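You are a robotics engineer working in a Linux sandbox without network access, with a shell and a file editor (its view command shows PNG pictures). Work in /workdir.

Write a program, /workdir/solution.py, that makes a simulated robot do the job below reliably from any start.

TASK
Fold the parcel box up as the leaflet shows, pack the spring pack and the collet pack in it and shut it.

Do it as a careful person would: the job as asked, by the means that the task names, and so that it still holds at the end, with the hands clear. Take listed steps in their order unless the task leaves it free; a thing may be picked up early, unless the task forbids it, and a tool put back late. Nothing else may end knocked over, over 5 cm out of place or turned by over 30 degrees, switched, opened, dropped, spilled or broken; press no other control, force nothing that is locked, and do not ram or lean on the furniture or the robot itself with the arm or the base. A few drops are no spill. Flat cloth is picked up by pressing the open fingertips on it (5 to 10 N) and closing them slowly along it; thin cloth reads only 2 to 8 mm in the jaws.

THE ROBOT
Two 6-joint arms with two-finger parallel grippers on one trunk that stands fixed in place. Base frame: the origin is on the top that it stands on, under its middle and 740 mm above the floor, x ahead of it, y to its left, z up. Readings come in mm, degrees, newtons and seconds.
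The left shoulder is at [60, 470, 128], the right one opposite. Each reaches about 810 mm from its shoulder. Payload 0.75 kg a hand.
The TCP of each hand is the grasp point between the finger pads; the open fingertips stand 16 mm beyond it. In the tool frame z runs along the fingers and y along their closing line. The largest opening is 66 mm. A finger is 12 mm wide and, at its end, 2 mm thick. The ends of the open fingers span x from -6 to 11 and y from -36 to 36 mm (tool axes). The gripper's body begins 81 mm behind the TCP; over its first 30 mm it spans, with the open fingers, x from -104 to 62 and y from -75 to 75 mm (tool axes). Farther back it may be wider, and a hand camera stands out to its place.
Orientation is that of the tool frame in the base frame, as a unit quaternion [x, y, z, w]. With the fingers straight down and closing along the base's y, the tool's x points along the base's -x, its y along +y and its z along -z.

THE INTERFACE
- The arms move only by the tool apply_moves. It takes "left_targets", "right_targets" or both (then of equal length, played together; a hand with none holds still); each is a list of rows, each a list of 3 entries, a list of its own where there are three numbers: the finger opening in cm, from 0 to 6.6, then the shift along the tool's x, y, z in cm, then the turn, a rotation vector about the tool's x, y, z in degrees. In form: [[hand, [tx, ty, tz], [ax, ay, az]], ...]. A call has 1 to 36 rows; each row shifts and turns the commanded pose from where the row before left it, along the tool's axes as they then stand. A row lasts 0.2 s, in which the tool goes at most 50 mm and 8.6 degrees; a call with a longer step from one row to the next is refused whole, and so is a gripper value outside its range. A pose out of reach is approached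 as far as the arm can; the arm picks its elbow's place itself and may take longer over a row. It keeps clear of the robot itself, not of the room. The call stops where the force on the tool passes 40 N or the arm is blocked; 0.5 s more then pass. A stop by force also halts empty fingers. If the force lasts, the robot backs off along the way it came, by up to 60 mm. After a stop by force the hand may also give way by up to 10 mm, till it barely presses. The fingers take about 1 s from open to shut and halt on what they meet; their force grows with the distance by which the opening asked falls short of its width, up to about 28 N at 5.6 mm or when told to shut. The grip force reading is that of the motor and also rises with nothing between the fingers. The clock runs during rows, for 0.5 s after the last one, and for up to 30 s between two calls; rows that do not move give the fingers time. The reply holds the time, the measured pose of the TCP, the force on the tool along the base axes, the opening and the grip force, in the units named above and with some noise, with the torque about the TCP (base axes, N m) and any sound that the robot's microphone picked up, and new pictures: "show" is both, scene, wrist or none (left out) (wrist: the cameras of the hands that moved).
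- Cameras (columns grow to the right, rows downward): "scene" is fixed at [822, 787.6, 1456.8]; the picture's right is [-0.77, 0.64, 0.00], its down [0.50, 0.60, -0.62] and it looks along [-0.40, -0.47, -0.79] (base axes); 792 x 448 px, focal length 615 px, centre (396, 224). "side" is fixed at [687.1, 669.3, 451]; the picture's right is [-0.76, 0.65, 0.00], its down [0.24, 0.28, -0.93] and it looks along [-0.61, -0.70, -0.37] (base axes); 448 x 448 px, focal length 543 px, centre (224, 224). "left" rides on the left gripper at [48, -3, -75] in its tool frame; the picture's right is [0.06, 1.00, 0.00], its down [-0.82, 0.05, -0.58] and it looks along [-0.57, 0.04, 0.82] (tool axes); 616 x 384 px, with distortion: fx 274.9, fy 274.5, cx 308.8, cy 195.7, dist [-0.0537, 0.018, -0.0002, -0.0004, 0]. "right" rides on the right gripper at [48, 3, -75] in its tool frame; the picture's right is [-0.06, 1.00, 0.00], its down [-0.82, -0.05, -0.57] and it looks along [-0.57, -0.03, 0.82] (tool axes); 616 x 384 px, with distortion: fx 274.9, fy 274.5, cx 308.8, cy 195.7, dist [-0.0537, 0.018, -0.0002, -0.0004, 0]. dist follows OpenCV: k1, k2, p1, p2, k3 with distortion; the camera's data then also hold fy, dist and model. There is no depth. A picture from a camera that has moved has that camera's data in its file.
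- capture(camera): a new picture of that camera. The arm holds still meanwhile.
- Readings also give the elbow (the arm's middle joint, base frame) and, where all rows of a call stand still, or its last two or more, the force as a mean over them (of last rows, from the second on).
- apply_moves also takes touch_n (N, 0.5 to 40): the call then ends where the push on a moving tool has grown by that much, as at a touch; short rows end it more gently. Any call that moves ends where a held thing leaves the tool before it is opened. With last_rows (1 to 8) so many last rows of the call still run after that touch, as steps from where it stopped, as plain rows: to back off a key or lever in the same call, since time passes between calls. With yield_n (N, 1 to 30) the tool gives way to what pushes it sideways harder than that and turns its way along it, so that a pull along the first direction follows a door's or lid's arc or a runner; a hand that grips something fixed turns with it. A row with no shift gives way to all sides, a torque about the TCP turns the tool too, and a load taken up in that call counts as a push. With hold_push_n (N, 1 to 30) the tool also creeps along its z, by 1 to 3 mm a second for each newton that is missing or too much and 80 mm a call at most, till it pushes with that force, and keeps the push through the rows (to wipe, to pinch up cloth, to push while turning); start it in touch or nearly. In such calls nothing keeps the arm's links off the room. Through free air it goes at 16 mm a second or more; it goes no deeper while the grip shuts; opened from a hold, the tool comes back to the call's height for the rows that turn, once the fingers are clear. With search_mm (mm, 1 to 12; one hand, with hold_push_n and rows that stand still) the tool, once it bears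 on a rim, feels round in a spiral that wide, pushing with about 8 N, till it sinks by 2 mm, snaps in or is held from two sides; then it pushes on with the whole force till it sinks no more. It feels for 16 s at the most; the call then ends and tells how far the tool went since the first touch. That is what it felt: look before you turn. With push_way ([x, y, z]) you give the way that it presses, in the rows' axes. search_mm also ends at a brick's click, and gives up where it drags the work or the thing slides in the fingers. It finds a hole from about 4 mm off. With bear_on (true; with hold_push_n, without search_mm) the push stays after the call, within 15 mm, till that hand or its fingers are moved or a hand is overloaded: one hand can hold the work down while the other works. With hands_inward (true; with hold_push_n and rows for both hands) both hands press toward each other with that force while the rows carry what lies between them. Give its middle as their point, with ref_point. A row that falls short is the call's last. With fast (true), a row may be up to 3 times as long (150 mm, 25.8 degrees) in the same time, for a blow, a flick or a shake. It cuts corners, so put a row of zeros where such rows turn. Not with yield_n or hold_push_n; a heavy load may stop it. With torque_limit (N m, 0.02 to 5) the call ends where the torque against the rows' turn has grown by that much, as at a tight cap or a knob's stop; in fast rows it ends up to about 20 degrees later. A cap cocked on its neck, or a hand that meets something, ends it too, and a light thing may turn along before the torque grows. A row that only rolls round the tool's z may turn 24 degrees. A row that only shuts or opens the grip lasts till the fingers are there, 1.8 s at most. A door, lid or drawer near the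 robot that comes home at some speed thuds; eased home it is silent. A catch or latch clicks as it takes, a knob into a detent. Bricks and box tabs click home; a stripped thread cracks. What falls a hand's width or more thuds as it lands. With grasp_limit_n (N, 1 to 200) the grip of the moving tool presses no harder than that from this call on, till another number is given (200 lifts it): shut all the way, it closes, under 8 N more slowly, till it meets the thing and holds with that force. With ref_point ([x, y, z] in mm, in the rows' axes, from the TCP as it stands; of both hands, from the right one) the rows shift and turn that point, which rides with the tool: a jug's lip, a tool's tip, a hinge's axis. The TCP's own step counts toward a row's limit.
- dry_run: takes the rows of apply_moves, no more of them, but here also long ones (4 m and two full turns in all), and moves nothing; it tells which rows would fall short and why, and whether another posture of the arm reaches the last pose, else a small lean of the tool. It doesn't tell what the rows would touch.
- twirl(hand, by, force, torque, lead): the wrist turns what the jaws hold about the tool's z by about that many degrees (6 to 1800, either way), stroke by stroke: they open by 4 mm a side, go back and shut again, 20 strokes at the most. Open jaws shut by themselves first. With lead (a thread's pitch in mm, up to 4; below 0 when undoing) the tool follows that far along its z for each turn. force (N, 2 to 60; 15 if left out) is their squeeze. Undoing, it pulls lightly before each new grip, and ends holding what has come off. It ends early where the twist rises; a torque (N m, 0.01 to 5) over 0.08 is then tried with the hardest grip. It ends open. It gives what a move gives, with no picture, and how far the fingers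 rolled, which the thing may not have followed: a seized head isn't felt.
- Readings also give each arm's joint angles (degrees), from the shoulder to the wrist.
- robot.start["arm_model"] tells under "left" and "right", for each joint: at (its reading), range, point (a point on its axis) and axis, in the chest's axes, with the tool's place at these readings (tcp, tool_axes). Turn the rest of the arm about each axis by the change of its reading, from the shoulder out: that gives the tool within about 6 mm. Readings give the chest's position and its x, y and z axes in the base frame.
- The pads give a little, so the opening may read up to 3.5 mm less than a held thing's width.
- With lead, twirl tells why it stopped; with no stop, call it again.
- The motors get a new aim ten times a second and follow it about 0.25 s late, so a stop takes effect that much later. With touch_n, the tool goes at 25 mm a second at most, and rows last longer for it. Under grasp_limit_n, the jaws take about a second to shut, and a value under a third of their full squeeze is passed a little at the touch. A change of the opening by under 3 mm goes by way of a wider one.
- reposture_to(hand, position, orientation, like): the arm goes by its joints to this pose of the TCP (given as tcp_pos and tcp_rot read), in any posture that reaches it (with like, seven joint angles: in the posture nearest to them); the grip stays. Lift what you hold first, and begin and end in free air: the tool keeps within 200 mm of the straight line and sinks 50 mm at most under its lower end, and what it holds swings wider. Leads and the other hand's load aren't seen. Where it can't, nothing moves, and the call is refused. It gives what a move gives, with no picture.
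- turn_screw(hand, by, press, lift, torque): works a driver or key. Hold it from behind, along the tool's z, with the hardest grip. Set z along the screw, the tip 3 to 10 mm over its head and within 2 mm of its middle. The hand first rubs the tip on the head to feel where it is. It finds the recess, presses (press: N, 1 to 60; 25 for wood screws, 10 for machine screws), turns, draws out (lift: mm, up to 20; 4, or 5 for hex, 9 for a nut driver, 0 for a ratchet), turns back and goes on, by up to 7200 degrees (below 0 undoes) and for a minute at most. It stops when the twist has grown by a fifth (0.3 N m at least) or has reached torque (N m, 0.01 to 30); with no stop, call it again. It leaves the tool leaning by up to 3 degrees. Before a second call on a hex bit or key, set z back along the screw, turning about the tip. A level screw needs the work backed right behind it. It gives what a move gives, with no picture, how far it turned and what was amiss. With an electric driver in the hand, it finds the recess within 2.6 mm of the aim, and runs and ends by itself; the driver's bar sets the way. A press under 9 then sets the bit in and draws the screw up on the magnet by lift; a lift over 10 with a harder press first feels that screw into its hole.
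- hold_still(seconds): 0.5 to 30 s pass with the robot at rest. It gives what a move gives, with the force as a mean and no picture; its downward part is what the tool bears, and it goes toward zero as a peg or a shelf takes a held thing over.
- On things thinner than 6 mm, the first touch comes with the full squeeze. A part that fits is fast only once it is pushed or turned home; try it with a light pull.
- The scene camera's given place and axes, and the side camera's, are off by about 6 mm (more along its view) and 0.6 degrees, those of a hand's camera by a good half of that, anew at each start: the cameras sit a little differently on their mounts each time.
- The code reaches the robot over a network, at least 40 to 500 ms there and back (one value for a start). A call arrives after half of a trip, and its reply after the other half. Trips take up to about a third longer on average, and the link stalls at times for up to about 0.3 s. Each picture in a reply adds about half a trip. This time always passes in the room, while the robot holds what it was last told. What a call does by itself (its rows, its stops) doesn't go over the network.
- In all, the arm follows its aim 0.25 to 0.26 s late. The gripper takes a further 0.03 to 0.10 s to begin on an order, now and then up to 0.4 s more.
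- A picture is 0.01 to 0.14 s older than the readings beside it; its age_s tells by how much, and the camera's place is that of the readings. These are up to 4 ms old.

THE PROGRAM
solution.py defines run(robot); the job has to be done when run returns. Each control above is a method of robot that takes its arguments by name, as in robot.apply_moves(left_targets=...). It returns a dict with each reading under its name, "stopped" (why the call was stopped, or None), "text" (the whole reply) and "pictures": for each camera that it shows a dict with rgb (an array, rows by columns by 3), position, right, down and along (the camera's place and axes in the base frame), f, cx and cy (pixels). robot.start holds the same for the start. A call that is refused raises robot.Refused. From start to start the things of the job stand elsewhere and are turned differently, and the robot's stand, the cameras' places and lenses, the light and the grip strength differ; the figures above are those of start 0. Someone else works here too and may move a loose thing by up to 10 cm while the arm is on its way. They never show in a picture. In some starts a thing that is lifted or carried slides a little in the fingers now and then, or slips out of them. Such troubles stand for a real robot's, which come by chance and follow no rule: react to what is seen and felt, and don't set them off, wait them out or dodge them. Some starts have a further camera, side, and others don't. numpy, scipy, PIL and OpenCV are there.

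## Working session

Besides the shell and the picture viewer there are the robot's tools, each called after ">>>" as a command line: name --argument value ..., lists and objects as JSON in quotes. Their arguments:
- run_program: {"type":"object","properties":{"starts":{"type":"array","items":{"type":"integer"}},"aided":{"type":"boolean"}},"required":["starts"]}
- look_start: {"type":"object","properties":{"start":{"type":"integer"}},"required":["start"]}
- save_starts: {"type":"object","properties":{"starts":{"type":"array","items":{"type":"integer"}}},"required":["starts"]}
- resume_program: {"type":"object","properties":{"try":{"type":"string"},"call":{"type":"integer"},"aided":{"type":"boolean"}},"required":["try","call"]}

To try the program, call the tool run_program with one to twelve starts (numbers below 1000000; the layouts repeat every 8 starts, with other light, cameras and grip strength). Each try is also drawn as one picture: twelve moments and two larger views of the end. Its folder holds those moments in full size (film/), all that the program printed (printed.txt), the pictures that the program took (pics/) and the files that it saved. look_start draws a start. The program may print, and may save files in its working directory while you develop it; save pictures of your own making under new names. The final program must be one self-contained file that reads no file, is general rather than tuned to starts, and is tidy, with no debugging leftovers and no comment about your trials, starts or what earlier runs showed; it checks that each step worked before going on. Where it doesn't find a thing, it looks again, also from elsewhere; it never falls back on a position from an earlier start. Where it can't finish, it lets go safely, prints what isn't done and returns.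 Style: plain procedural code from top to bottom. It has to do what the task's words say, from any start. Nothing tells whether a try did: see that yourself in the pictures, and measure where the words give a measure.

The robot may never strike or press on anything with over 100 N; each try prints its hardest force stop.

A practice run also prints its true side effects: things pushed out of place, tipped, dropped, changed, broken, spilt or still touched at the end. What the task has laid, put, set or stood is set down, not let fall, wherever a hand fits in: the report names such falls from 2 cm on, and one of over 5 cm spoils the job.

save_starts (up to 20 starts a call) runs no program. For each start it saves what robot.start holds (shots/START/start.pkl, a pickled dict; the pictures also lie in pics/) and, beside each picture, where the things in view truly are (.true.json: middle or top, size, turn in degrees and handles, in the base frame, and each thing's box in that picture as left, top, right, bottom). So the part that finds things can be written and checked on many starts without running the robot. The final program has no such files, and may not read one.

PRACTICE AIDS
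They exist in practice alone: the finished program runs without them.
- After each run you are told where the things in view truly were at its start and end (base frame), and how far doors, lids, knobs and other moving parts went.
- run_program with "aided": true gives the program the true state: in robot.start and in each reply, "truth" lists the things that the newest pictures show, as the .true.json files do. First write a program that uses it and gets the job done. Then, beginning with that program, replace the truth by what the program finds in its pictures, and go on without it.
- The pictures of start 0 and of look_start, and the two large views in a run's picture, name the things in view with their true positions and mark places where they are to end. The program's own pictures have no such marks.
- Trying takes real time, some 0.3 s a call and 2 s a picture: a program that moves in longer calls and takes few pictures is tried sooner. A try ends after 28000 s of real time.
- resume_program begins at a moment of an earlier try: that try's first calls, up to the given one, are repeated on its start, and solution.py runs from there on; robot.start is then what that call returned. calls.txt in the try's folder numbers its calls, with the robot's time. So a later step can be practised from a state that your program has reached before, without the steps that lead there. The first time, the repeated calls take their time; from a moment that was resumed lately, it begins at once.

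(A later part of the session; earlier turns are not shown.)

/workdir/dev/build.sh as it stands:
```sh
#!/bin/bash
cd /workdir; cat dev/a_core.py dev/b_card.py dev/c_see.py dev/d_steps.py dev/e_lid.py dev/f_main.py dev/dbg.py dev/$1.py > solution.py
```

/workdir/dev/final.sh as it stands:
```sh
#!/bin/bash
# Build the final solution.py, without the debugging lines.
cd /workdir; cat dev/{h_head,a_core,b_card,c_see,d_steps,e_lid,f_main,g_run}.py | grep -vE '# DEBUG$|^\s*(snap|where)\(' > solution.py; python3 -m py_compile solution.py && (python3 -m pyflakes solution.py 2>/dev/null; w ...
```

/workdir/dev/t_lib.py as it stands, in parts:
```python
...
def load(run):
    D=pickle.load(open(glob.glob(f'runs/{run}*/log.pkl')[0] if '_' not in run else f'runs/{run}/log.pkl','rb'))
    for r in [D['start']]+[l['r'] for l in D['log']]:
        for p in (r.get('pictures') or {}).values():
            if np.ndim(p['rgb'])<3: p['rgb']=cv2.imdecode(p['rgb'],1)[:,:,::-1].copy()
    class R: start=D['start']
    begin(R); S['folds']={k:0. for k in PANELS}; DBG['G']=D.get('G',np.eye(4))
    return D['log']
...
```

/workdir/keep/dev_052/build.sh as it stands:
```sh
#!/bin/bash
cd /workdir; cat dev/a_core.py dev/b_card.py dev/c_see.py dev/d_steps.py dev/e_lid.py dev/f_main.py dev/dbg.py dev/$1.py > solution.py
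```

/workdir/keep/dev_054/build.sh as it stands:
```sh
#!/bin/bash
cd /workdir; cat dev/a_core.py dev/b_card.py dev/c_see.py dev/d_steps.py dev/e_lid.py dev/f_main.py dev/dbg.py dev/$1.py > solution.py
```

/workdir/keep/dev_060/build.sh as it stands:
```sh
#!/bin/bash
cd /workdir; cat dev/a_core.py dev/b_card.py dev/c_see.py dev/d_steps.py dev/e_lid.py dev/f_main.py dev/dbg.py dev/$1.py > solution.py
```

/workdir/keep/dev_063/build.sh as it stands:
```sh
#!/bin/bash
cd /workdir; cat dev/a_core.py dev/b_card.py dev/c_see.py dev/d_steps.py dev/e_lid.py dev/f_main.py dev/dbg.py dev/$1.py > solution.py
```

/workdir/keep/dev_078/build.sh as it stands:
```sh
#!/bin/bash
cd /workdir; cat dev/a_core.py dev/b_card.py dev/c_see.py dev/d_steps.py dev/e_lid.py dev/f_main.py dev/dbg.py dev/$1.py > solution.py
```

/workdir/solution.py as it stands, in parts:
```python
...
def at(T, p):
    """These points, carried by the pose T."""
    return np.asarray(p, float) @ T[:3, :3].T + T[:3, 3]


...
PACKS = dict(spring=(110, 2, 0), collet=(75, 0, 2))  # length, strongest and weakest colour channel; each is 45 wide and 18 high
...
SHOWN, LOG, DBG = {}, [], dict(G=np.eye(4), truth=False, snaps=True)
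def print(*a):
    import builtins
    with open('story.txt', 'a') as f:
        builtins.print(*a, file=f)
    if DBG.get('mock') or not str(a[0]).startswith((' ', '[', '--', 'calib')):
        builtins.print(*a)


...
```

```bash
cd /workdir; mkdir -p keep/dev_085_rejected; cp dev/{c_see,e_lid}.py keep/dev_085_rejected/; cp keep/dev_079/{a_core,b_card,c_see,d_steps,e_lid,f_main,g_run,h_head}.py dev/; dev/final.sh; cmp solution.py keep/final_079.py && echo same
dev/build.sh exp10; cat > dev/t_85b.py <<'E'
import sys; sys.path.insert(0,'dev')
from t_lib import *
for run,h,rng in (('078_start75','left',range(280,295)),('055_start103','right',range(25,35)),('062_start53','left',range(3,18)),('084_start75','left',range(16,26))):
    L=load(run); print(run)
    for i in rng:
        l=L[i]; r=l['r']; th={t['name']:t for t in r.get('truth') or []}
        T=l[h]['true']
        print(' ',i,r.get('t'),'tip',at(T,[-2,0,16]).round(1),'aim z',at(l[h]['aim'],[-2,0,16])[2].round(1),r.get(h+'_wrist_force'),*[(n[:3],at(DBG['G'],th[n+' pack']['centre']).round(),th[n+' pack']['yaw']) for n in PACKS if n+' pack' in th and r.get('pictures')])
E
python3 dev/t_85b.py; cp keep/final_079.py solution.py; sed -n '/^def draw_pack/,/^def carry_pack/p;/^def put_pack/,/^def fill_box/p' dev/e_lid.py
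```

```text
1516 solution.py
same
078_start75
055_start103
062_start53
084_start75
def draw_pack(P, shift):
    """Draw a pack along the bench under two fingertips."""
    h, B, radius = S['F'], inv(S['box']), from_base(P[:3, 3])
    distance = np.linalg.norm(radius)
    spot = P[:3, 3] + np.clip(140 / distance - 1, 0, 0.12) * radius + 18 * UP
    across = B[:3, :3] @ P[:3, 1] * np.copysign(1, P[:3, 1] @ radius)
    press = leaning_out(spot, 25) if distance < 230 else tool(at(B, spot), -UP, -across, (-2, 0, 16))
    hover(F=(raised(press, 95), 30))
    hold_down(h, press, 9)
    move({h: [(pressed(h, mat(1.04 * shift) @ press, -9 * UP), 30)]}, step=10, rest=2)
    lift_off(h, mat(shift) @ press)


def draw_from_base(name, P):
    """Draw a pack away from the arm's own base by the corner that sticks out, pressing as far in as the arm lets the fingertips go."""
    def distance(p):
        return np.linalg.norm(from_base(p))

    h, middle = S['F'], P[:3, 3] + 18 * UP
    corner = max((at(P, [x * (PACKS[name][0] / 2 - 3), y * 19.5, 18]) for x in (1, -1) for y in (1, -1)), key=distance)
    for spot in np.linspace(middle, corner, 40):
        press = leaning_out(spot, 35)
        if distance(at(fk(S[h], solve(h, press) - S[h]['off'])[0], [0, 0, 16])) > np.clip(distance(corner) - 12, 112, 122):
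            break
    else:
        raise Mishap(f"the {name} pack lies out of reach, under the arm's base")
    shift = 60 * unit(from_base(spot))
    print('   corner', distance(corner), distance(spot), spot)  # DEBUG
    hover(F=(press @ mat([0, 0, -90]), 0))
    move({h: [(press @ mat([0, 0, -14]), 0)]}, free=[h])
    move({h: [(press, 0), (pressed(h, press, -5 * UP), 0)]}, step=4, rest=2)
    where(h, (-2, 0, 16))
    move({h: [(pressed(h, mat(shift) @ press, -5 * UP), 0)]}, step=5, rest=2)
    where(h, (-2, 0, 16))
    lift_off(h, mat(shift) @ press)


def carry_pack(name, P):
def put_pack(name):
    """Make room for the fingers round a pack and carry it into the box; give its place there."""
    for _ in range(5):
        P, view = find_pack(name)
        shift = way_clear(name, P, view)
        if shift is not None and in_box(P):
            return P
        if at_base(P):
            draw_from_base(name, P)
        elif shift is None or not shift.any():
            return carry_pack(name, P)
        else:
            draw_pack(P, shift)
        look([S['folds']])
    raise Mishap(f'the {name} pack does not come clear')


def fill_box(*names):
```

```bash
cd /workdir; dev/build.sh exp10; sed -i "s/print(' ',i/print(i/" dev/t_85b.py; python3 dev/t_85b.py; cp keep/final_079.py solution.py
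```

```text
078_start75
280 730.4 tip [ 43.3 302.5 118.1] aim z 118.0 [0.8, 3.5, -1.1]
281 731.2 tip [ 43.1 302.2 118.2] aim z 118.0 [0.8, 3.4, -1.4] ('spr', array([ 59., 313.,   9.]), -155.0) ('col', array([192., 322.,   9.]), -144.0)
282 739.5 tip [ 57.7 312.1 111.7] aim z 113.0 [-1.8, 5.3, -2.3]
283 741.1 tip [ 57.8 311.5  28.5] aim z 30.0 [0.2, -1.1, 4.0]
284 742.5 tip [ 57.7 311.4  15.5] aim z 16.5 [1.1, -0.6, 2.8]
285 744.9 tip [ 58.7 251.   16. ] aim z 15.6 [0.0, 6.6, -0.2]
286 746.7 tip [ 58.6 253.2 107.6] aim z 108.0 [0.5, -0.6, -5.5]
287 749.5 tip [250.4 254.1 168.7] aim z 170.3 [-0.5, -1.7, -2.8]
288 750.3 tip [250.6 254.  169. ] aim z 170.3 [0.3, -1.2, -2.5] ('spr', array([ 59., 411.,   9.]), -161.0) ('col', array([192., 322.,   9.]), -144.0)
289 751.8 tip [251.  253.7 169.7] aim z 170.3 [1.3, -1.4, -1.9]
290 None tip [251.  253.7 169.7] aim z 170.3 None ('spr', array([ 59., 411.,   9.]), -161.0) ('col', array([192., 322.,   9.]), -144.0)
291 752.8 tip [251.1 253.6 170. ] aim z 170.3 [1.2, -2.1, -2.8] ('spr', array([ 59., 411.,   9.]), -161.0) ('col', array([192., 322.,   9.]), -144.0)
292 760.6 tip [ 64.5 336.9 114.7] aim z 115.0 [0.1, -0.2, 1.6]
293 761.4 tip [ 64.5 337.1 114.6] aim z 115.0 [0.6, -0.6, 2.2] ('spr', array([ 59., 411.,   9.]), -161.0) ('col', array([192., 322.,   9.]), -144.0)
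294 766.0 tip [ 65.  338.2 114.2] aim z 114.6 [-0.4, -4.6, -1.1]
055_start103
25 91.4 tip [  10.9 -351.9  117.6] aim z 118.0 [-1.1, 5.2, 0.9]
26 92.4 tip [  11.  -352.1  117.4] aim z 118.0 [-1.4, 6.0, 0.5] ('spr', array([157.,  43.,  12.]), -3.0) ('col', array([  32., -337.,    9.]), 22.0)
27 96.2 tip [  30.5 -332.4  113.4] aim z 113.0 [-0.4, -4.5, -2.0]
28 98.0 tip [  31.6 -331.9   31.2] aim z 30.0 [0.1, 0.6, 4.6]
29 99.6 tip [  31.5 -332.1   17. ] aim z 16.6 [-0.4, 1.5, 4.2]
30 103.0 tip [  62.6 -232.6   16.1] aim z 15.3 [-1.2, -7.0, 0.2]
31 105.0 tip [  61.3 -234.7  109.3] aim z 108.0 [-0.8, 0.2, -5.5]
32 108.6 tip [  39.  -248.4  118.7] aim z 118.0 [0.0, 6.1, 2.0]
33 109.7 tip [  39.  -248.5  118.6] aim z 118.0 [-0.4, 5.6, 1.3] ('spr', array([157.,  43.,  12.]), -3.0) ('col', array([  24., -435.,    9.]), 16.0)
34 111.6 tip [  38.9 -248.7  118.4] aim z 118.0 [0.0, 5.0, 1.1]
062_start53
3 794.9 tip [ -2.4 351.3 116.2] aim z 118.0 [-1.5, -6.8, 1.3]
4 795.8 tip [ -2.3 351.5 116. ] aim z 118.0 [-2.1, -6.3, 1.2] ('spr', array([ -2., 328.,   9.]), 149.0) ('col', array([183., 342.,   9.]), -164.0)
5 802.2 tip [ -1.  328.4 113.7] aim z 113.0 [-0.3, 5.3, -2.6]
6 803.9 tip [ -1.1 328.   31.9] aim z 30.0 [-0.1, -0.5, 3.3]
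7 805.5 tip [ -0.5 327.8  16.7] aim z 16.5 [1.1, -1.1, 4.1]
8 808.4 tip [ 18.6 247.3  15.8] aim z 15.5 [0.6, 7.4, 0.5]
9 810.3 tip [ 17.4 249.6 106.5] aim z 108.0 [0.0, -1.0, -5.7]
10 813.5 tip [248.8 252.4 171.3] aim z 170.3 [1.1, -0.9, -2.4]
11 814.4 tip [249.  252.2 171.6] aim z 170.3 [2.3, -0.8, -2.2] ('spr', array([ 46., 397.,   9.]), 143.0) ('col', array([183., 342.,   9.]), -164.0)
12 816.1 tip [249.8 251.5 172.2] aim z 170.3 [3.1, -3.9, 0.2]
13 None tip [249.8 251.5 172.2] aim z 170.3 None ('spr', array([ 46., 397.,   9.]), 143.0) ('col', array([183., 342.,   9.]), -164.0)
14 817.4 tip [249.8 251.5 172.4] aim z 170.3 [1.7, -2.8, -1.0] ('spr', array([ 46., 397.,   9.]), 143.0) ('col', array([183., 342.,   9.]), -164.0)
15 825.0 tip [ 36.8 335.1 115.8] aim z 115.0 [0.1, -0.9, 2.9]
16 825.9 tip [ 36.9 335.4 115.7] aim z 115.0 [1.1, -0.6, 1.8] ('spr', array([ 46., 397.,   9.]), 143.0) ('col', array([183., 342.,   9.]), -164.0)
17 830.4 tip [ 81.5 309.7  92. ] aim z 91.7 [-2.3, 5.0, -0.1]
084_start75
16 56.9 tip [ 38.5 297.8 116.6] aim z 118.0 [2.2, 4.4, -1.6]
17 57.8 tip [ 38.4 297.6 116.8] aim z 118.0 [1.6, 4.0, -2.8] ('spr', array([ 59., 313.,   9.]), -155.0) ('col', array([192., 322.,   9.]), -144.0)
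18 65.2 tip [ 57.5 312.9 113.3] aim z 113.0 [-1.4, 3.2, -1.7]
19 66.8 tip [ 58.4 310.7  31.3] aim z 30.0 [0.0, -0.4, 3.9]
20 68.2 tip [ 58.3 312.   17.5] aim z 16.5 [0.6, 0.3, 11.5]
21 70.6 tip [ 58.3 252.2  17.3] aim z 15.6 [0.6, 8.2, 5.2]
22 72.4 tip [ 58.  251.1 108.1] aim z 108.0 [0.0, -0.4, -4.5]
23 75.2 tip [248.  182.2 169.2] aim z 170.3 [-0.1, -0.1, -3.8]
24 76.0 tip [248.2 182.  169.7] aim z 170.3 [-0.4, -0.3, -2.8] ('spr', array([ 59., 253.,   9.]), -155.0) ('col', array([192., 322.,   9.]), -144.0)
25 77.4 tip [248.5 181.5 170.4] aim z 170.3 [1.8, -0.4, -1.8]
```

```bash
cd /workdir; sed -n '/^def from_base/,$p' dev/c_see.py; sed -n '/^# ---- Packing/,/^def way_clear/p' dev/e_lid.py; ls runs/082_start93/pics | tail -40 | tr '\n' ' '; python3 - <<'E'
import cv2,numpy as np
ims=[cv2.imread(f'runs/082_start93/pics/{n}_left.png') for n in (317,338)]
print([None if i is None else i.shape for i in ims])
cv2.imwrite('m.png',np.hstack([i[::-1,::-1] for i in ims if i is not None]))
E
```

```text
def from_base(points):
    """The level way from the front hand's shoulder to these points."""
    return (points - S[S['F']]['pt'][0]) * [1, 1, 0]


def search_pack(view, name, centre, reach, cell, floor):
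    """Where a pack shows, by its white label in a coloured rim or, upturned, by its plain outline: how clearly, and its pose.

    Up to half of its rim may be hidden by the arm's base."""
    length, strong, weak = PACKS[name]
    tint = np.log((view['rgb'][..., strong] + 10) / (view['rgb'][..., weak] + 10))
    maps = np.dstack([np.abs(tint) + (view['rgb'].max(2) < 90), tint]).astype(np.float32)
    grid = np.arange(-reach - 60, reach + 61, cell)
    plane = np.stack(np.meshgrid(grid, grid, [0]), -1)[:, :, 0]

    def along_sides(image, inset):
        """For each place of the pack, the image's mean on strips so far inside its two ends and the halves of its two sides."""
        ends, sides = (cv2.blur(image, tuple(int(w / cell) | 1 for w in window)) for window in ((2, 30), (length / 3, 2)))
        return np.array([np.roll(ends, round(s * (length / 2 - inset) / cell), 1) for s in (1, -1)] +
                        [np.roll(sides, (round(s * (22.5 - inset) / cell), round(t * length / 4 / cell)), (0, 1))
                         for s in (1, -1) for t in (1, -1)])

    best = 0, None
    for yaw in np.radians(np.arange(0, 180, 2 * cell)):
        T = mat([*centre[:2], floor], rotm([0, 0, yaw]))
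        top, foot = (cv2.remap(maps, np.float32(project(view, view['T'], at(T, plane) + z * UP)), None, cv2.INTER_LINEAR) for z in (18, 0))
        rim = along_sides(top[..., 1], 2.5)
        hidden = along_sides(np.float32(np.linalg.norm(from_base(at(T, plane)), axis=-1) < 72), 8) > 0.25
        label = np.where(hidden, 0.4 * (hidden.sum(0) < 4), rim - along_sides(top[..., 0], 8))
        around = np.minimum(along_sides(top[..., 1], -3), along_sides(foot[..., 1], -3))
        plain = np.minimum(rim, along_sides(foot[..., 1], 2.5)) - around.clip(0.3)
        score = np.maximum(label.min(0) + 0.3 * label.mean(0), plain.min(0)) * (np.hypot(plane[..., 0], plane[..., 1]) <= reach)
        S['dbg'] = label.min(0).max(), plain.min(0).max()  # DEBUG
        if score.max() > best[0]:
            best = score.max(), T @ mat(plane.reshape(-1, 3)[score.argmax()])
    return best
# ---- Packing ----

def pack_grasp(P):
    """The grasp from above across a pack that lies at pose P."""
    P = inv(S['box']) @ P
    return tool(P[:3, 3] + 3 * UP, -UP, -P[:3, 0] * np.copysign(1, P[0, 0]), (3, 0, 16))


def at_base(P):
    return np.linalg.norm(from_base(P[:3, 3])) < 122


def leaning_out(spot, lean):
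    """The pose that puts the fingertips on this spot, leaning away from the arm's own base."""
    B = inv(S['box'])
    out = B[:3, :3] @ unit(from_base(spot))
    out = unit([max(out[0], 0.25), out[1], 0])
    return tool(at(B, spot), -tilted(out, lean), -out, (-2, 0, 16))


def over_pack(P, height):
    """The pose and opening from which the front hand's camera looks down on a pack."""
    if at_base(P):
        return leaning_out(P[:3, 3] - from_base(P[:3, 3]) + 135 * unit(from_base(P[:3, 3])) + height * UP, 35), 66
    return raised(pack_grasp(P), height) @ mat([27, 0, 0]), 66


def in_box(P):
    return np.abs(at(inv(S['box']), P[:3, 3])).max() < 80


def see_pack(view, name, P, reach=60):
    """A pack's pose, if the view shows it lying flat near P."""
    clear, P = search_pack(view, name, P[:3, 3], reach, 1.25, 3 * in_box(P))
    packed(name, clear, P)  # DEBUG
    return P if clear > 0.3 else None


def inspect_pack(name, P):
    """Look at a pack's supposed place from right above; give its pose, if it is there, and the view."""
    hover(F=over_pack(P, 115))
    view = glance([S['F']])[0]
    return see_pack(view, name, P), view


def find_pack(name):
    """Seek a pack in the scene picture and from the hands' cameras; give its pose and a close view of it."""
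    for spot in (None, (130, 270, 190), (0, 270, 190), (50, 380, 120), (120, 400, 120)):
        if spot is None:
            go_to_rest()
        else:
            hover(F=over_pack(mat([spot[0], spot[1] * S['box'][1, 1], 0]), spot[2]))
        finds = [search_pack(view, name, S['box'][:3, 3] * [0.8, 3, 0], 420, 2.5, 0) for view in (scene_view(), *glance(HANDS))]
        for clear, P in sorted(finds, key=lambda find: -find[0]):
            if clear > 0.08:
                P, view = inspect_pack(name, P)
                if P is not None:
                    return P, view
    raise Mishap(f'the {name} pack is not to be seen')


def way_clear(name, P, view):
522_left.json 522_left.png 524_left.json 524_left.png 526_scene.json 526_scene.png 527_left.json 527_left.png 527_right.json 527_right.png 529_left.json 529_left.png 531_left.json 531_left.png 533_scene.json 533_scene.png 534_left.json 534_left.png 534_right.json 534_right.png 536_left.json 536_left.png 538_left.json 538_left.png 540_scene.json 540_scene.png 541_left.json 541_left.png 541_right.json 541_right.png 543_left.json 543_left.png 545_left.json 545_left.png 547_left.json 547_left.png 557_left.json 557_left.png 557_right.json 557_right.png [(384, 616, 3), (384, 616, 3)]
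```

View /workdir/m.png

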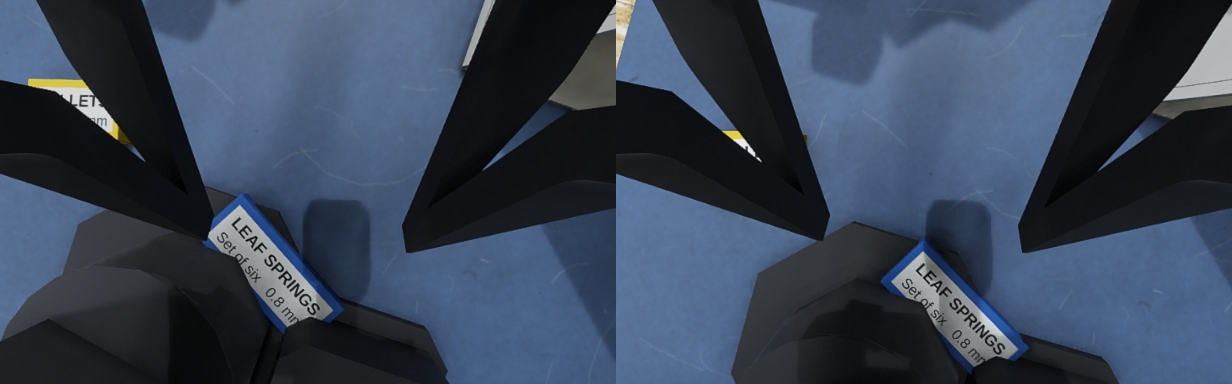

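```bash
cd /workdir; dev/build.sh exp10
```

```text
(no output)
```

>>> run_program --starts '[112,113,114,115,116,117,118,119,120,121,122,123]' --aided true

```text
start 112: the program ran to its end; ended at 901 s after 358 calls; force stops 0; side effects: none; picture: runs/086_start112/film.png
truly, at the start (base frame, mm): parcel box middle [166.0, -2.0, 2.0], turned 174.0 degrees; spring pack middle [79.0, 306.0, 9.0], turned -155.0 degrees; parcel box inside top [165.0, -4.0, 3.0], turned 174.0 degrees; collet pack middle [217.0, 252.0, 9.0], turned 161.0 degrees; parcel box left side middle [283.0, -14.0, 2.0], turned to 0.0 degrees (shut 90.0, open 0.0); parcel box left front ear middle [295.0, 108.0, 2.0], turned to -0.0 degrees (shut 90.0, open 0.0); parcel box left back ear middle [271.0, -136.0, 2.0], turned to 0.0 degrees (shut 90.0, open 0.0); parcel box front wall middle [178.0, 121.0, 2.0], turned to -0.0 degrees (shut 90.0, open 0.0); parcel box wall top middle [181.0, 150.0, 2.0], turned to -0.0 degrees (shut 90.0, open 0.0); parcel box back wall middle [153.0, -125.0, 2.0], turned to -0.0 degrees (shut 90.0, open 0.0); parcel box inner wall middle [184.0, 180.0, 2.0], turned to -0.0 degrees (shut 90.0, open 0.0); parcel box right side middle [48.0, 10.0, 2.0], turned to 0.0 degrees (shut 90.0, open 0.0); parcel box right front ear middle [60.0, 132.0, 2.0], turned to -0.0 degrees (shut 90.0, open 0.0); parcel box left lid wing middle [249.0, -256.0, 2.0], turned to 0.0 degrees (shut 90.0, open 0.0); parcel box right back ear middle [36.0, -112.0, 2.0], turned to 0.0 degrees (shut 90.0, open 0.0); parcel box lid middle [142.0, -242.0, 2.0], turned to 0.0 degrees (shut 90.0, open 0.0)
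truly, at the end (base frame, mm): parcel box middle [233.0, 81.0, 2.0], turned -174.0 degrees; spring pack middle [236.0, 46.0, 12.0], turned -173.0 degrees; parcel box inside top [233.0, 79.0, 3.0], turned -174.0 degrees; collet pack middle [230.0, 115.0, 12.0], turned -174.0 degrees; parcel box wall top middle [223.0, 174.0, 55.0], turned to 83.3 degrees (shut 90.0, open 0.0); parcel box front wall middle [223.0, 177.0, 28.0], turned to 89.5 degrees (shut 90.0, open 0.0); parcel box inner wall middle [224.0, 170.0, 29.0], turned to 95.8 degrees (shut 90.0, open 0.0); parcel box left front ear middle [285.0, 180.0, 28.0], turned to 89.6 degrees (shut 90.0, open 0.0); parcel box back wall middle [243.0, -15.0, 28.0], turned to 90.5 degrees (shut 90.0, open 0.0); parcel box lid flap middle [224.0, 167.0, 26.0], turned to 88.7 degrees (shut 90.0, open 0.0); parcel box left back ear middle [304.0, -6.0, 28.0], turned to 90.0 degrees (shut 90.0, open 0.0); parcel box right front ear middle [161.0, 167.0, 28.0], turned to 89.6 degrees (shut 90.0, open 0.0); parcel box right back ear middle [180.0, -18.0, 28.0], turned to 90.0 degrees (shut 90.0, open 0.0); parcel box lid middle [233.0, 76.0, 51.0], turned to 91.6 degrees (shut 90.0, open 0.0); parcel box left lid wing middle [320.0, 88.0, 30.0], turned to 88.0 degrees (shut 90.0, open 0.0); parcel box left side middle [324.0, 90.0, 28.0], turned to 89.4 degrees (shut 90.0, open 0.0)
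truly, parts that move: parcel box left side turns from 90 (shut) to 0 (open) degrees: 0 at the start, 0 to 91.5 on the way, 89.4 at the end; parcel box left front ear turns from 90 (shut) to 0 (open) degrees: -0 at the start, -1 to 139.9 on the way, 89.6 at the end; parcel box left back ear turns from 90 (shut) to 0 (open) degrees: 0 at the start, -1 to 138.6 on the way, 90 at the end; parcel box front wall turns from 90 (shut) to 0 (open) degrees: -0 at the start, -0.4 to 98 on the way, 89.5 at the end; parcel box wall top turns from 90 (shut) to 0 (open) degrees: -0 at the start, -0.4 to 97.3 on the way, 83.3 at the end; parcel box back wall turns from 90 (shut) to 0 (open) degrees: -0 at the start, -0.9 to 90.5 on the way, 90.5 at the end; parcel box inner wall turns from 90 (shut) to 0 (open) degrees: -0 at the start, -0 to 100.7 on the way, 95.8 at the end; parcel box right side turns from 90 (shut) to 0 (open) degrees: 0 at the start, 0 to 91.5 on the way, 89.4 at the end
DONE

start 113: the program ran to its end; ended at 944 s after 381 calls; force stops 0; side effects: none; picture: runs/086_start113/film.png
truly, at the start (base frame, mm): parcel box middle [255.0, -3.0, 2.0], turned -167.0 degrees; spring pack middle [13.0, 286.0, 9.0], turned 165.0 degrees; parcel box inside top [255.0, -5.0, 3.0], turned -167.0 degrees; collet pack middle [231.0, 302.0, 9.0], turned -177.0 degrees; parcel box left side middle [370.0, 24.0, 2.0], turned to 0.0 degrees (shut 90.0, open 0.0); parcel box front wall middle [226.0, 117.0, 2.0], turned to -0.0 degrees (shut 90.0, open 0.0); parcel box back wall middle [283.0, -123.0, 2.0], turned to -0.0 degrees (shut 90.0, open 0.0); parcel box left front ear middle [341.0, 143.0, 2.0], turned to -0.0 degrees (shut 90.0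, open 0.0); parcel box left back ear middle [398.0, -95.0, 2.0], turned to 0.0 degrees (shut 90.0, open 0.0); parcel box wall top middle [219.0, 146.0, 2.0], turned to -0.0 degrees (shut 90.0, open 0.0); parcel box right side middle [140.0, -31.0, 2.0], turned to 0.0 degrees (shut 90.0, open 0.0); parcel box inner wall middle [212.0, 174.0, 2.0], turned to -0.0 degrees (shut 90.0, open 0.0); parcel box right front ear middle [112.0, 89.0, 2.0], turned to -0.0 degrees (shut 90.0, open 0.0); parcel box right back ear middle [168.0, -150.0, 2.0], turned to 0.0 degrees (shut 90.0, open 0.0); parcel box lid middle [311.0, -238.0, 2.0], turned to 0.0 degrees (shut 90.0, open 0.0); parcel box left lid wing middle [417.0, -216.0, 2.0], turned to 0.0 degrees (shut 90.0, open 0.0)
truly, at the end (base frame, mm): parcel box middle [233.0, 72.0, 2.0], turned -175.0 degrees; spring pack middle [235.0, 37.0, 12.0], turned -176.0 degrees; parcel box inside top [233.0, 70.0, 3.0], turned -175.0 degrees; collet pack middle [229.0, 106.0, 12.0], turned -174.0 degrees; parcel box wall top middle [225.0, 165.0, 55.0], turned to 85.7 degrees (shut 90.0, open 0.0); parcel box front wall middle [225.0, 168.0, 28.0], turned to 89.5 degrees (shut 90.0, open 0.0); parcel box back wall middle [241.0, -25.0, 28.0], turned to 90.5 degrees (shut 90.0, open 0.0); parcel box inner wall middle [225.0, 161.0, 29.0], turned to 93.5 degrees (shut 90.0, open 0.0); parcel box lid flap middle [226.0, 158.0, 30.0], turned to 90.1 degrees (shut 90.0, open 0.0); parcel box left front ear middle [287.0, 170.0, 28.0], turned to 89.6 degrees (shut 90.0, open 0.0); parcel box left back ear middle [303.0, -16.0, 28.0], turned to 90.0 degrees (shut 90.0, open 0.0); parcel box right front ear middle [163.0, 160.0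, 28.0], turned to 89.6 degrees (shut 90.0, open 0.0); parcel box right back ear middle [178.0, -26.0, 28.0], turned to 90.0 degrees (shut 90.0, open 0.0); parcel box lid middle [233.0, 67.0, 53.0], turned to 90.2 degrees (shut 90.0, open 0.0); parcel box left lid wing middle [320.0, 78.0, 32.0], turned to 87.9 degrees (shut 90.0, open 0.0); parcel box left side middle [324.0, 79.0, 28.0], turned to 89.3 degrees (shut 90.0, open 0.0)
truly, parts that move: parcel box left side turns from 90 (shut) to 0 (open) degrees: 0 at the start, 0 to 91.5 on the way, 89.3 at the end; parcel box front wall turns from 90 (shut) to 0 (open) degrees: -0 at the start, -0.7 to 95.1 on the way, 89.5 at the end; parcel box back wall turns from 90 (shut) to 0 (open) degrees: -0 at the start, -0.7 to 90.5 on the way, 90.5 at the end; parcel box left front ear turns from 90 (shut) to 0 (open) degrees: -0 at the start, -1.2 to 139.4 on the way, 89.6 at the end; parcel box left back ear turns from 90 (shut) to 0 (open) degrees: 0 at the start, -1.2 to 139.5 on the way, 90 at the end; parcel box wall top turns from 90 (shut) to 0 (open) degrees: -0 at the start, -0.4 to 98 on the way, 85.7 at the end; parcel box right side turns from 90 (shut) to 0 (open) degrees: 0 at the start, 0 to 91.5 on the way, 89.3 at the end; parcel box inner wall turns from 90 (shut) to 0 (open) degrees: -0 at the start, -0 to 99.3 on the way, 93.5 at the end
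DONE

start 114: the program ran to its end; ended at 956 s after 377 calls; force stops 0; side effects: none; picture: runs/086_start114/film.png
truly, at the start (base frame, mm): parcel box middle [190.0, -6.0, 2.0], turned 177.0 degrees; spring pack middle [42.0, 240.0, 9.0], turned -176.0 degrees; parcel box inside top [190.0, -8.0, 3.0], turned 177.0 degrees; collet pack middle [198.0, 307.0, 9.0], turned -153.0 degrees; parcel box left side middle [308.0, -13.0, 2.0], turned to 0.0 degrees (shut 90.0, open 0.0); parcel box left front ear middle [315.0, 110.0, 2.0], turned to -0.0 degrees (shut 90.0, open 0.0); parcel box left back ear middle [301.0, -135.0, 2.0], turned to 0.0 degrees (shut 90.0, open 0.0); parcel box front wall middle [197.0, 117.0, 2.0], turned to -0.0 degrees (shut 90.0, open 0.0); parcel box wall top middle [199.0, 147.0, 2.0], turned to -0.0 degrees (shut 90.0, open 0.0); parcel box back wall middle [183.0, -129.0, 2.0], turned to -0.0 degrees (shut 90.0, open 0.0); parcel box inner wall middle [201.0, 176.0, 2.0], turned to -0.0 degrees (shut 90.0, open 0.0); parcel box right side middle [72.0, 1.0, 2.0], turned to 0.0 degrees (shut 90.0, open 0.0); parcel box right front ear middle [79.0, 123.0, 2.0], turned to -0.0 degrees (shut 90.0, open 0.0); parcel box right back ear middle [65.0, -121.0, 2.0], turned to 0.0 degrees (shut 90.0, open 0.0); parcel box left lid wing middle [284.0, -257.0, 2.0], turned to 0.0 degrees (shut 90.0, open 0.0); parcel box lid middle [176.0, -247.0, 2.0], turned to 0.0 degrees (shut 90.0, open 0.0)
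truly, at the end (base frame, mm): parcel box middle [231.0, 74.0, 2.0], turned -172.0 degrees; spring pack middle [236.0, 39.0, 12.0], turned -172.0 degrees; parcel box inside top [231.0, 73.0, 3.0], turned -172.0 degrees; collet pack middle [227.0, 109.0, 12.0], turned -173.0 degrees; parcel box wall top middle [219.0, 167.0, 55.0], turned to 86.4 degrees (shut 90.0, open 0.0); parcel box front wall middle [218.0, 170.0, 28.0], turned to 89.5 degrees (shut 90.0, open 0.0); parcel box inner wall middle [219.0, 163.0, 29.0], turned to 92.8 degrees (shut 90.0, open 0.0); parcel box left front ear middle [281.0, 175.0, 28.0], turned to 89.6 degrees (shut 90.0, open 0.0); parcel box lid flap middle [220.0, 160.0, 26.0], turned to 88.7 degrees (shut 90.0, open 0.0); parcel box back wall middle [244.0, -21.0, 28.0], turned to 90.5 degrees (shut 90.0, open 0.0); parcel box left back ear middle [305.0, -10.0, 28.0], turned to 90.0 degrees (shut 90.0, open 0.0); parcel box right front ear middle [157.0, 159.0, 28.0], turned to 89.6 degrees (shut 90.0, open 0.0); parcel box right back ear middle [182.0, -26.0, 28.0], turned to 90.0 degrees (shut 90.0, open 0.0); parcel box lid middle [232.0, 70.0, 51.0], turned to 91.6 degrees (shut 90.0, open 0.0); parcel box left lid wing middle [318.0, 84.0, 30.0], turned to 88.0 degrees (shut 90.0, open 0.0); parcel box left side middle [322.0, 86.0, 28.0], turned to 89.4 degrees (shut 90.0, open 0.0)
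truly, parts that move: parcel box left side turns from 90 (shut) to 0 (open) degrees: 0 at the start, 0 to 91.5 on the way, 89.4 at the end; parcel box left front ear turns from 90 (shut) to 0 (open) degrees: -0 at the start, -0.7 to 139.6 on the way, 89.6 at the end; parcel box left back ear turns from 90 (shut) to 0 (open) degrees: 0 at the start, -0.8 to 140.1 on the way, 90 at the end; parcel box front wall turns from 90 (shut) to 0 (open) degrees: -0 at the start, -0.4 to 96.5 on the way, 89.5 at the end; parcel box wall top turns from 90 (shut) to 0 (open) degrees: -0 at the start, -0.5 to 97.6 on the way, 86.4 at the end; parcel box back wall turns from 90 (shut) to 0 (open) degrees: -0 at the start, -0.8 to 90.5 on the way, 90.5 at the end; parcel box inner wall turns from 90 (shut) to 0 (open) degrees: -0 at the start, -0 to 102 on the way, 92.8 at the end; parcel box right side turns from 90 (shut) to 0 (open) degrees: 0 at the start, 0 to 91.5 on the way, 89.4 at the end
ASTRAY right (np.float64(7.49383382986891), np.float64(0.49831686638004347))
Trouble with packing the spring pack: stopped in row 13 (left hand): the held thing left the tool; the commanded pose is now the measured one.
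DONE

start 115: the program ran to its end; ended at 973 s after 382 calls; force stops 0; side effects: none; picture: runs/086_start115/film.png
truly, at the start (base frame, mm): parcel box middle [211.0, -2.0, 2.0], turned 173.0 degrees; spring pack middle [67.0, 313.0, 9.0], turned -155.0 degrees; parcel box inside top [210.0, -4.0, 3.0], turned 173.0 degrees; collet pack middle [200.0, 322.0, 9.0], turned -144.0 degrees; parcel box left lid wing middle [287.0, -258.0, 2.0], turned to 0.0 degrees (shut 90.0, open 0.0); parcel box lid flap middle [166.0, -354.0, 2.0], turned to 0.0 degrees (shut 90.0, open 0.0); parcel box lid middle [180.0, -241.0, 2.0], turned to 0.0 degrees (shut 90.0, open 0.0); parcel box left back ear middle [312.0, -138.0, 2.0], turned to 0.0 degrees (shut 90.0, open 0.0); parcel box inner wall middle [234.0, 179.0, 2.0], turned to -0.0 degrees (shut 90.0, open 0.0); parcel box wall top middle [230.0, 150.0, 2.0], turned to -0.0 degrees (shut 90.0, open 0.0); parcel box left front ear middle [343.0, 105.0, 2.0], turned to -0.0 degrees (shut 90.0, open 0.0); parcel box back wall middle [195.0, -124.0, 2.0], turned to -0.0 degrees (shut 90.0, open 0.0); parcel box right lid wing middle [73.0, -231.0, 2.0], turned to 0.0 degrees (shut 90.0, open 0.0)
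truly, at the end (base frame, mm): parcel box middle [239.0, 73.0, 2.0], turned -178.0 degrees; spring pack middle [241.0, 40.0, 12.0], turned -178.0 degrees; parcel box inside top [239.0, 72.0, 3.0], turned -178.0 degrees; collet pack middle [238.0, 108.0, 12.0], turned -177.0 degrees; parcel box wall top middle [235.0, 167.0, 55.0], turned to 86.0 degrees (shut 90.0, open 0.0); parcel box front wall middle [235.0, 170.0, 28.0], turned to 89.5 degrees (shut 90.0, open 0.0); parcel box inner wall middle [235.0, 163.0, 29.0], turned to 93.2 degrees (shut 90.0, open 0.0); parcel box back wall middle [243.0, -23.0, 28.0], turned to 90.5 degrees (shut 90.0, open 0.0); parcel box lid flap middle [235.0, 160.0, 29.0], turned to 89.7 degrees (shut 90.0, open 0.0); parcel box left front ear middle [298.0, 169.0, 28.0], turned to 89.6 degrees (shut 90.0, open 0.0); parcel box left back ear middle [306.0, -17.0, 28.0], turned to 90.0 degrees (shut 90.0, open 0.0); parcel box right front ear middle [173.0, 164.0, 28.0], turned to 89.6 degrees (shut 90.0, open 0.0); parcel box right back ear middle [181.0, -23.0, 28.0], turned to 90.0 degrees (shut 90.0, open 0.0); parcel box lid middle [239.0, 69.0, 53.0], turned to 90.6 degrees (shut 90.0, open 0.0); parcel box left lid wing middle [327.0, 76.0, 32.0], turned to 88.0 degrees (shut 90.0, open 0.0); parcel box left side middle [331.0, 77.0, 28.0], turned to 89.3 degrees (shut 90.0, open 0.0)
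truly, parts that move: parcel box left lid wing turns from 90 (shut) to 0 (open) degrees: 0 at the start, 0 to 108.2 on the way, 88 at the end; parcel box lid flap turns from 90 (shut) to 0 (open) degrees: 0 at the start, -10 to 122.9 on the way, 89.7 at the end; parcel box lid turns from 90 (shut) to 0 (open) degrees: 0 at the start, -2.2 to 90.6 on the way, 90.6 at the end; parcel box left back ear turns from 90 (shut) to 0 (open) degrees: 0 at the start, -1.3 to 139.8 on the way, 90 at the end; parcel box inner wall turns from 90 (shut) to 0 (open) degrees: -0 at the start, -0 to 102.1 on the way, 93.2 at the end; parcel box wall top turns from 90 (shut) to 0 (open) degrees: -0 at the start, -0.4 to 97.5 on the way, 86 at the end; parcel box left front ear turns from 90 (shut) to 0 (open) degrees: -0 at the start, -1.1 to 139.7 on the way, 89.6 at the end; parcel box back wall turns from 90 (shut) to 0 (open) degrees: -0 at the start, -0.3 to 90.5 on the way, 90.5 at the end
DONE

start 116: the program ran to its end; ended at 1090 s after 378 calls; force stops 0; side effects: none; picture: runs/086_start116/film.png
truly, at the start (base frame, mm): parcel box middle [203.0, -36.0, 2.0], turned -164.0 degrees; spring pack middle [49.0, 296.0, 9.0], turned 148.0 degrees; parcel box inside top [203.0, -37.0, 3.0], turned -164.0 degrees; collet pack middle [267.0, 272.0, 9.0], turned 178.0 degrees; parcel box lid flap middle [302.0, -376.0, 2.0], turned to 0.0 degrees (shut 90.0, open 0.0); parcel box left lid wing middle [375.0, -241.0, 2.0], turned to 0.0 degrees (shut 90.0, open 0.0); parcel box lid middle [270.0, -267.0, 2.0], turned to -0.0 degrees (shut 90.0, open 0.0); parcel box right lid wing middle [168.0, -301.0, 2.0], turned to 0.0 degrees (shut 90.0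, open 0.0); parcel box inner wall middle [152.0, 140.0, 2.0], turned to -0.0 degrees (shut 90.0, open 0.0); parcel box left front ear middle [282.0, 115.0, 2.0], turned to -0.0 degrees (shut 90.0, open 0.0); parcel box left back ear middle [350.0, -120.0, 2.0], turned to 0.0 degrees (shut 90.0, open 0.0); parcel box back wall middle [237.0, -154.0, 2.0], turned to -0.0 degrees (shut 90.0, open 0.0); parcel box wall top middle [160.0, 111.0, 2.0], turned to -0.0 degrees (shut 90.0, open 0.0); parcel box front wall middle [169.0, 83.0, 2.0], turned to -0.0 degrees (shut 90.0, open 0.0); parcel box right back ear middle [124.0, -186.0, 2.0], turned to 0.0 degrees (shut 90.0, open 0.0)
truly, at the end (base frame, mm): parcel box middle [236.0, 81.0, 2.0], turned -176.0 degrees; spring pack middle [239.0, 48.0, 12.0], turned -176.0 degrees; parcel box inside top [236.0, 79.0, 3.0], turned -176.0 degrees; collet pack middle [234.0, 116.0, 12.0], turned -177.0 degrees; parcel box wall top middle [229.0, 174.0, 55.0], turned to 84.5 degrees (shut 90.0, open 0.0); parcel box front wall middle [229.0, 178.0, 28.0], turned to 89.5 degrees (shut 90.0, open 0.0); parcel box inner wall middle [229.0, 170.0, 29.0], turned to 94.7 degrees (shut 90.0, open 0.0); parcel box left front ear middle [291.0, 178.0, 28.0], turned to 89.6 degrees (shut 90.0, open 0.0); parcel box lid flap middle [230.0, 167.0, 26.0], turned to 88.7 degrees (shut 90.0, open 0.0); parcel box back wall middle [242.0, -15.0, 28.0], turned to 90.4 degrees (shut 90.0, open 0.0); parcel box left back ear middle [304.0, -8.0, 28.0], turned to 90.0 degrees (shut 90.0, open 0.0); parcel box right front ear middle [167.0, 170.0, 28.0], turned to 89.6 degrees (shut 90.0, open 0.0); parcel box right back ear middle [180.0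, -16.0, 28.0], turned to 90.0 degrees (shut 90.0, open 0.0); parcel box lid middle [236.0, 76.0, 51.0], turned to 91.6 degrees (shut 90.0, open 0.0); parcel box left lid wing middle [323.0, 85.0, 30.0], turned to 88.0 degrees (shut 90.0, open 0.0); parcel box left side middle [327.0, 87.0, 28.0], turned to 89.4 degrees (shut 90.0, open 0.0)
truly, parts that move: parcel box lid flap turns from 90 (shut) to 0 (open) degrees: 0 at the start, -11.2 to 125.7 on the way, 88.7 at the end; parcel box left lid wing turns from 90 (shut) to 0 (open) degrees: 0 at the start, 0 to 108.9 on the way, 88 at the end; parcel box lid turns from 90 (shut) to 0 (open) degrees: -0 at the start, -1.5 to 91.6 on the way, 91.6 at the end; parcel box right lid wing turns from 90 (shut) to 0 (open) degrees: 0 at the start, 0 to 108.3 on the way, 88 at the end; parcel box inner wall turns from 90 (shut) to 0 (open) degrees: -0 at the start, -3.2 to 100.2 on the way, 94.7 at the end; parcel box left front ear turns from 90 (shut) to 0 (open) degrees: -0 at the start, -1.2 to 140 on the way, 89.6 at the end; parcel box left back ear turns from 90 (shut) to 0 (open) degrees: 0 at the start, -1.3 to 138.9 on the way, 90 at the end; parcel box back wall turns from 90 (shut) to 0 (open) degrees: -0 at the start, -1 to 90.5 on the way, 90.4 at the end
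DONE

start 117: the program ran to its end; ended at 1019 s after 381 calls; force stops 0; side effects: none; picture: runs/086_start117/film.png
truly, at the start (base frame, mm): parcel box middle [212.0, 14.0, 2.0], turned -169.0 degrees; spring pack middle [4.0, 331.0, 9.0], turned 149.0 degrees; parcel box inside top [212.0, 12.0, 3.0], turned -169.0 degrees; collet pack middle [189.0, 345.0, 9.0], turned -164.0 degrees; parcel box lid flap middle [280.0, -334.0, 2.0], turned to 0.0 degrees (shut 90.0, open 0.0); parcel box inner wall middle [177.0, 193.0, 2.0], turned to -0.0 degrees (shut 90.0, open 0.0); parcel box left lid wing middle [364.0, -206.0, 2.0], turned to 0.0 degrees (shut 90.0, open 0.0); parcel box left front ear middle [304.0, 157.0, 2.0], turned to -0.0 degrees (shut 90.0, open 0.0); parcel box lid middle [258.0, -223.0, 2.0], turned to 0.0 degrees (shut 90.0, open 0.0); parcel box wall top middle [182.0, 164.0, 2.0], turned to -0.0 degrees (shut 90.0, open 0.0); parcel box front wall middle [188.0, 135.0, 2.0], turned to -0.0 degrees (shut 90.0, open 0.0); parcel box right lid wing middle [153.0, -247.0, 2.0], turned to 0.0 degrees (shut 90.0, open 0.0); parcel box left side middle [328.0, 36.0, 2.0], turned to 0.0 degrees (shut 90.0, open 0.0); parcel box right front ear middle [72.0, 111.0, 2.0], turned to -0.0 degrees (shut 90.0, open 0.0); parcel box left back ear middle [351.0, -84.0, 2.0], turned to 0.0 degrees (shut 90.0, open 0.0); parcel box back wall middle [235.0, -107.0, 2.0], turned to -0.0 degrees (shut 90.0, open 0.0)
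truly, at the end (base frame, mm): parcel box middle [236.0, 77.0, 2.0], turned -174.0 degrees; spring pack middle [241.0, 44.0, 12.0], turned -174.0 degrees; collet pack middle [233.0, 112.0, 12.0], turned -173.0 degrees; parcel box wall top middle [226.0, 170.0, 55.0], turned to 84.2 degrees (shut 90.0, open 0.0); parcel box front wall middle [226.0, 173.0, 28.0], turned to 89.5 degrees (shut 90.0, open 0.0); parcel box inner wall middle [227.0, 166.0, 29.0], turned to 95.0 degrees (shut 90.0, open 0.0); parcel box left front ear middle [288.0, 176.0, 28.0], turned to 89.6 degrees (shut 90.0, open 0.0); parcel box lid flap middle [227.0, 163.0, 27.0], turned to 89.1 degrees (shut 90.0, open 0.0); parcel box back wall middle [246.0, -19.0, 28.0], turned to 90.5 degrees (shut 90.0, open 0.0); parcel box left back ear middle [308.0, -9.0, 28.0], turned to 90.0 degrees (shut 90.0, open 0.0); parcel box lid middle [237.0, 72.0, 52.0], turned to 91.2 degrees (shut 90.0, open 0.0); parcel box left lid wing middle [324.0, 84.0, 31.0], turned to 88.0 degrees (shut 90.0, open 0.0); parcel box left side middle [327.0, 86.0, 28.0], turned to 89.4 degrees (shut 90.0, open 0.0); parcel box right lid wing middle [149.0, 66.0, 31.0], turned to 88.0 degrees (shut 90.0, open 0.0); parcel box right side middle [145.0, 67.0, 28.0], turned to 89.4 degrees (shut 90.0, open 0.0)
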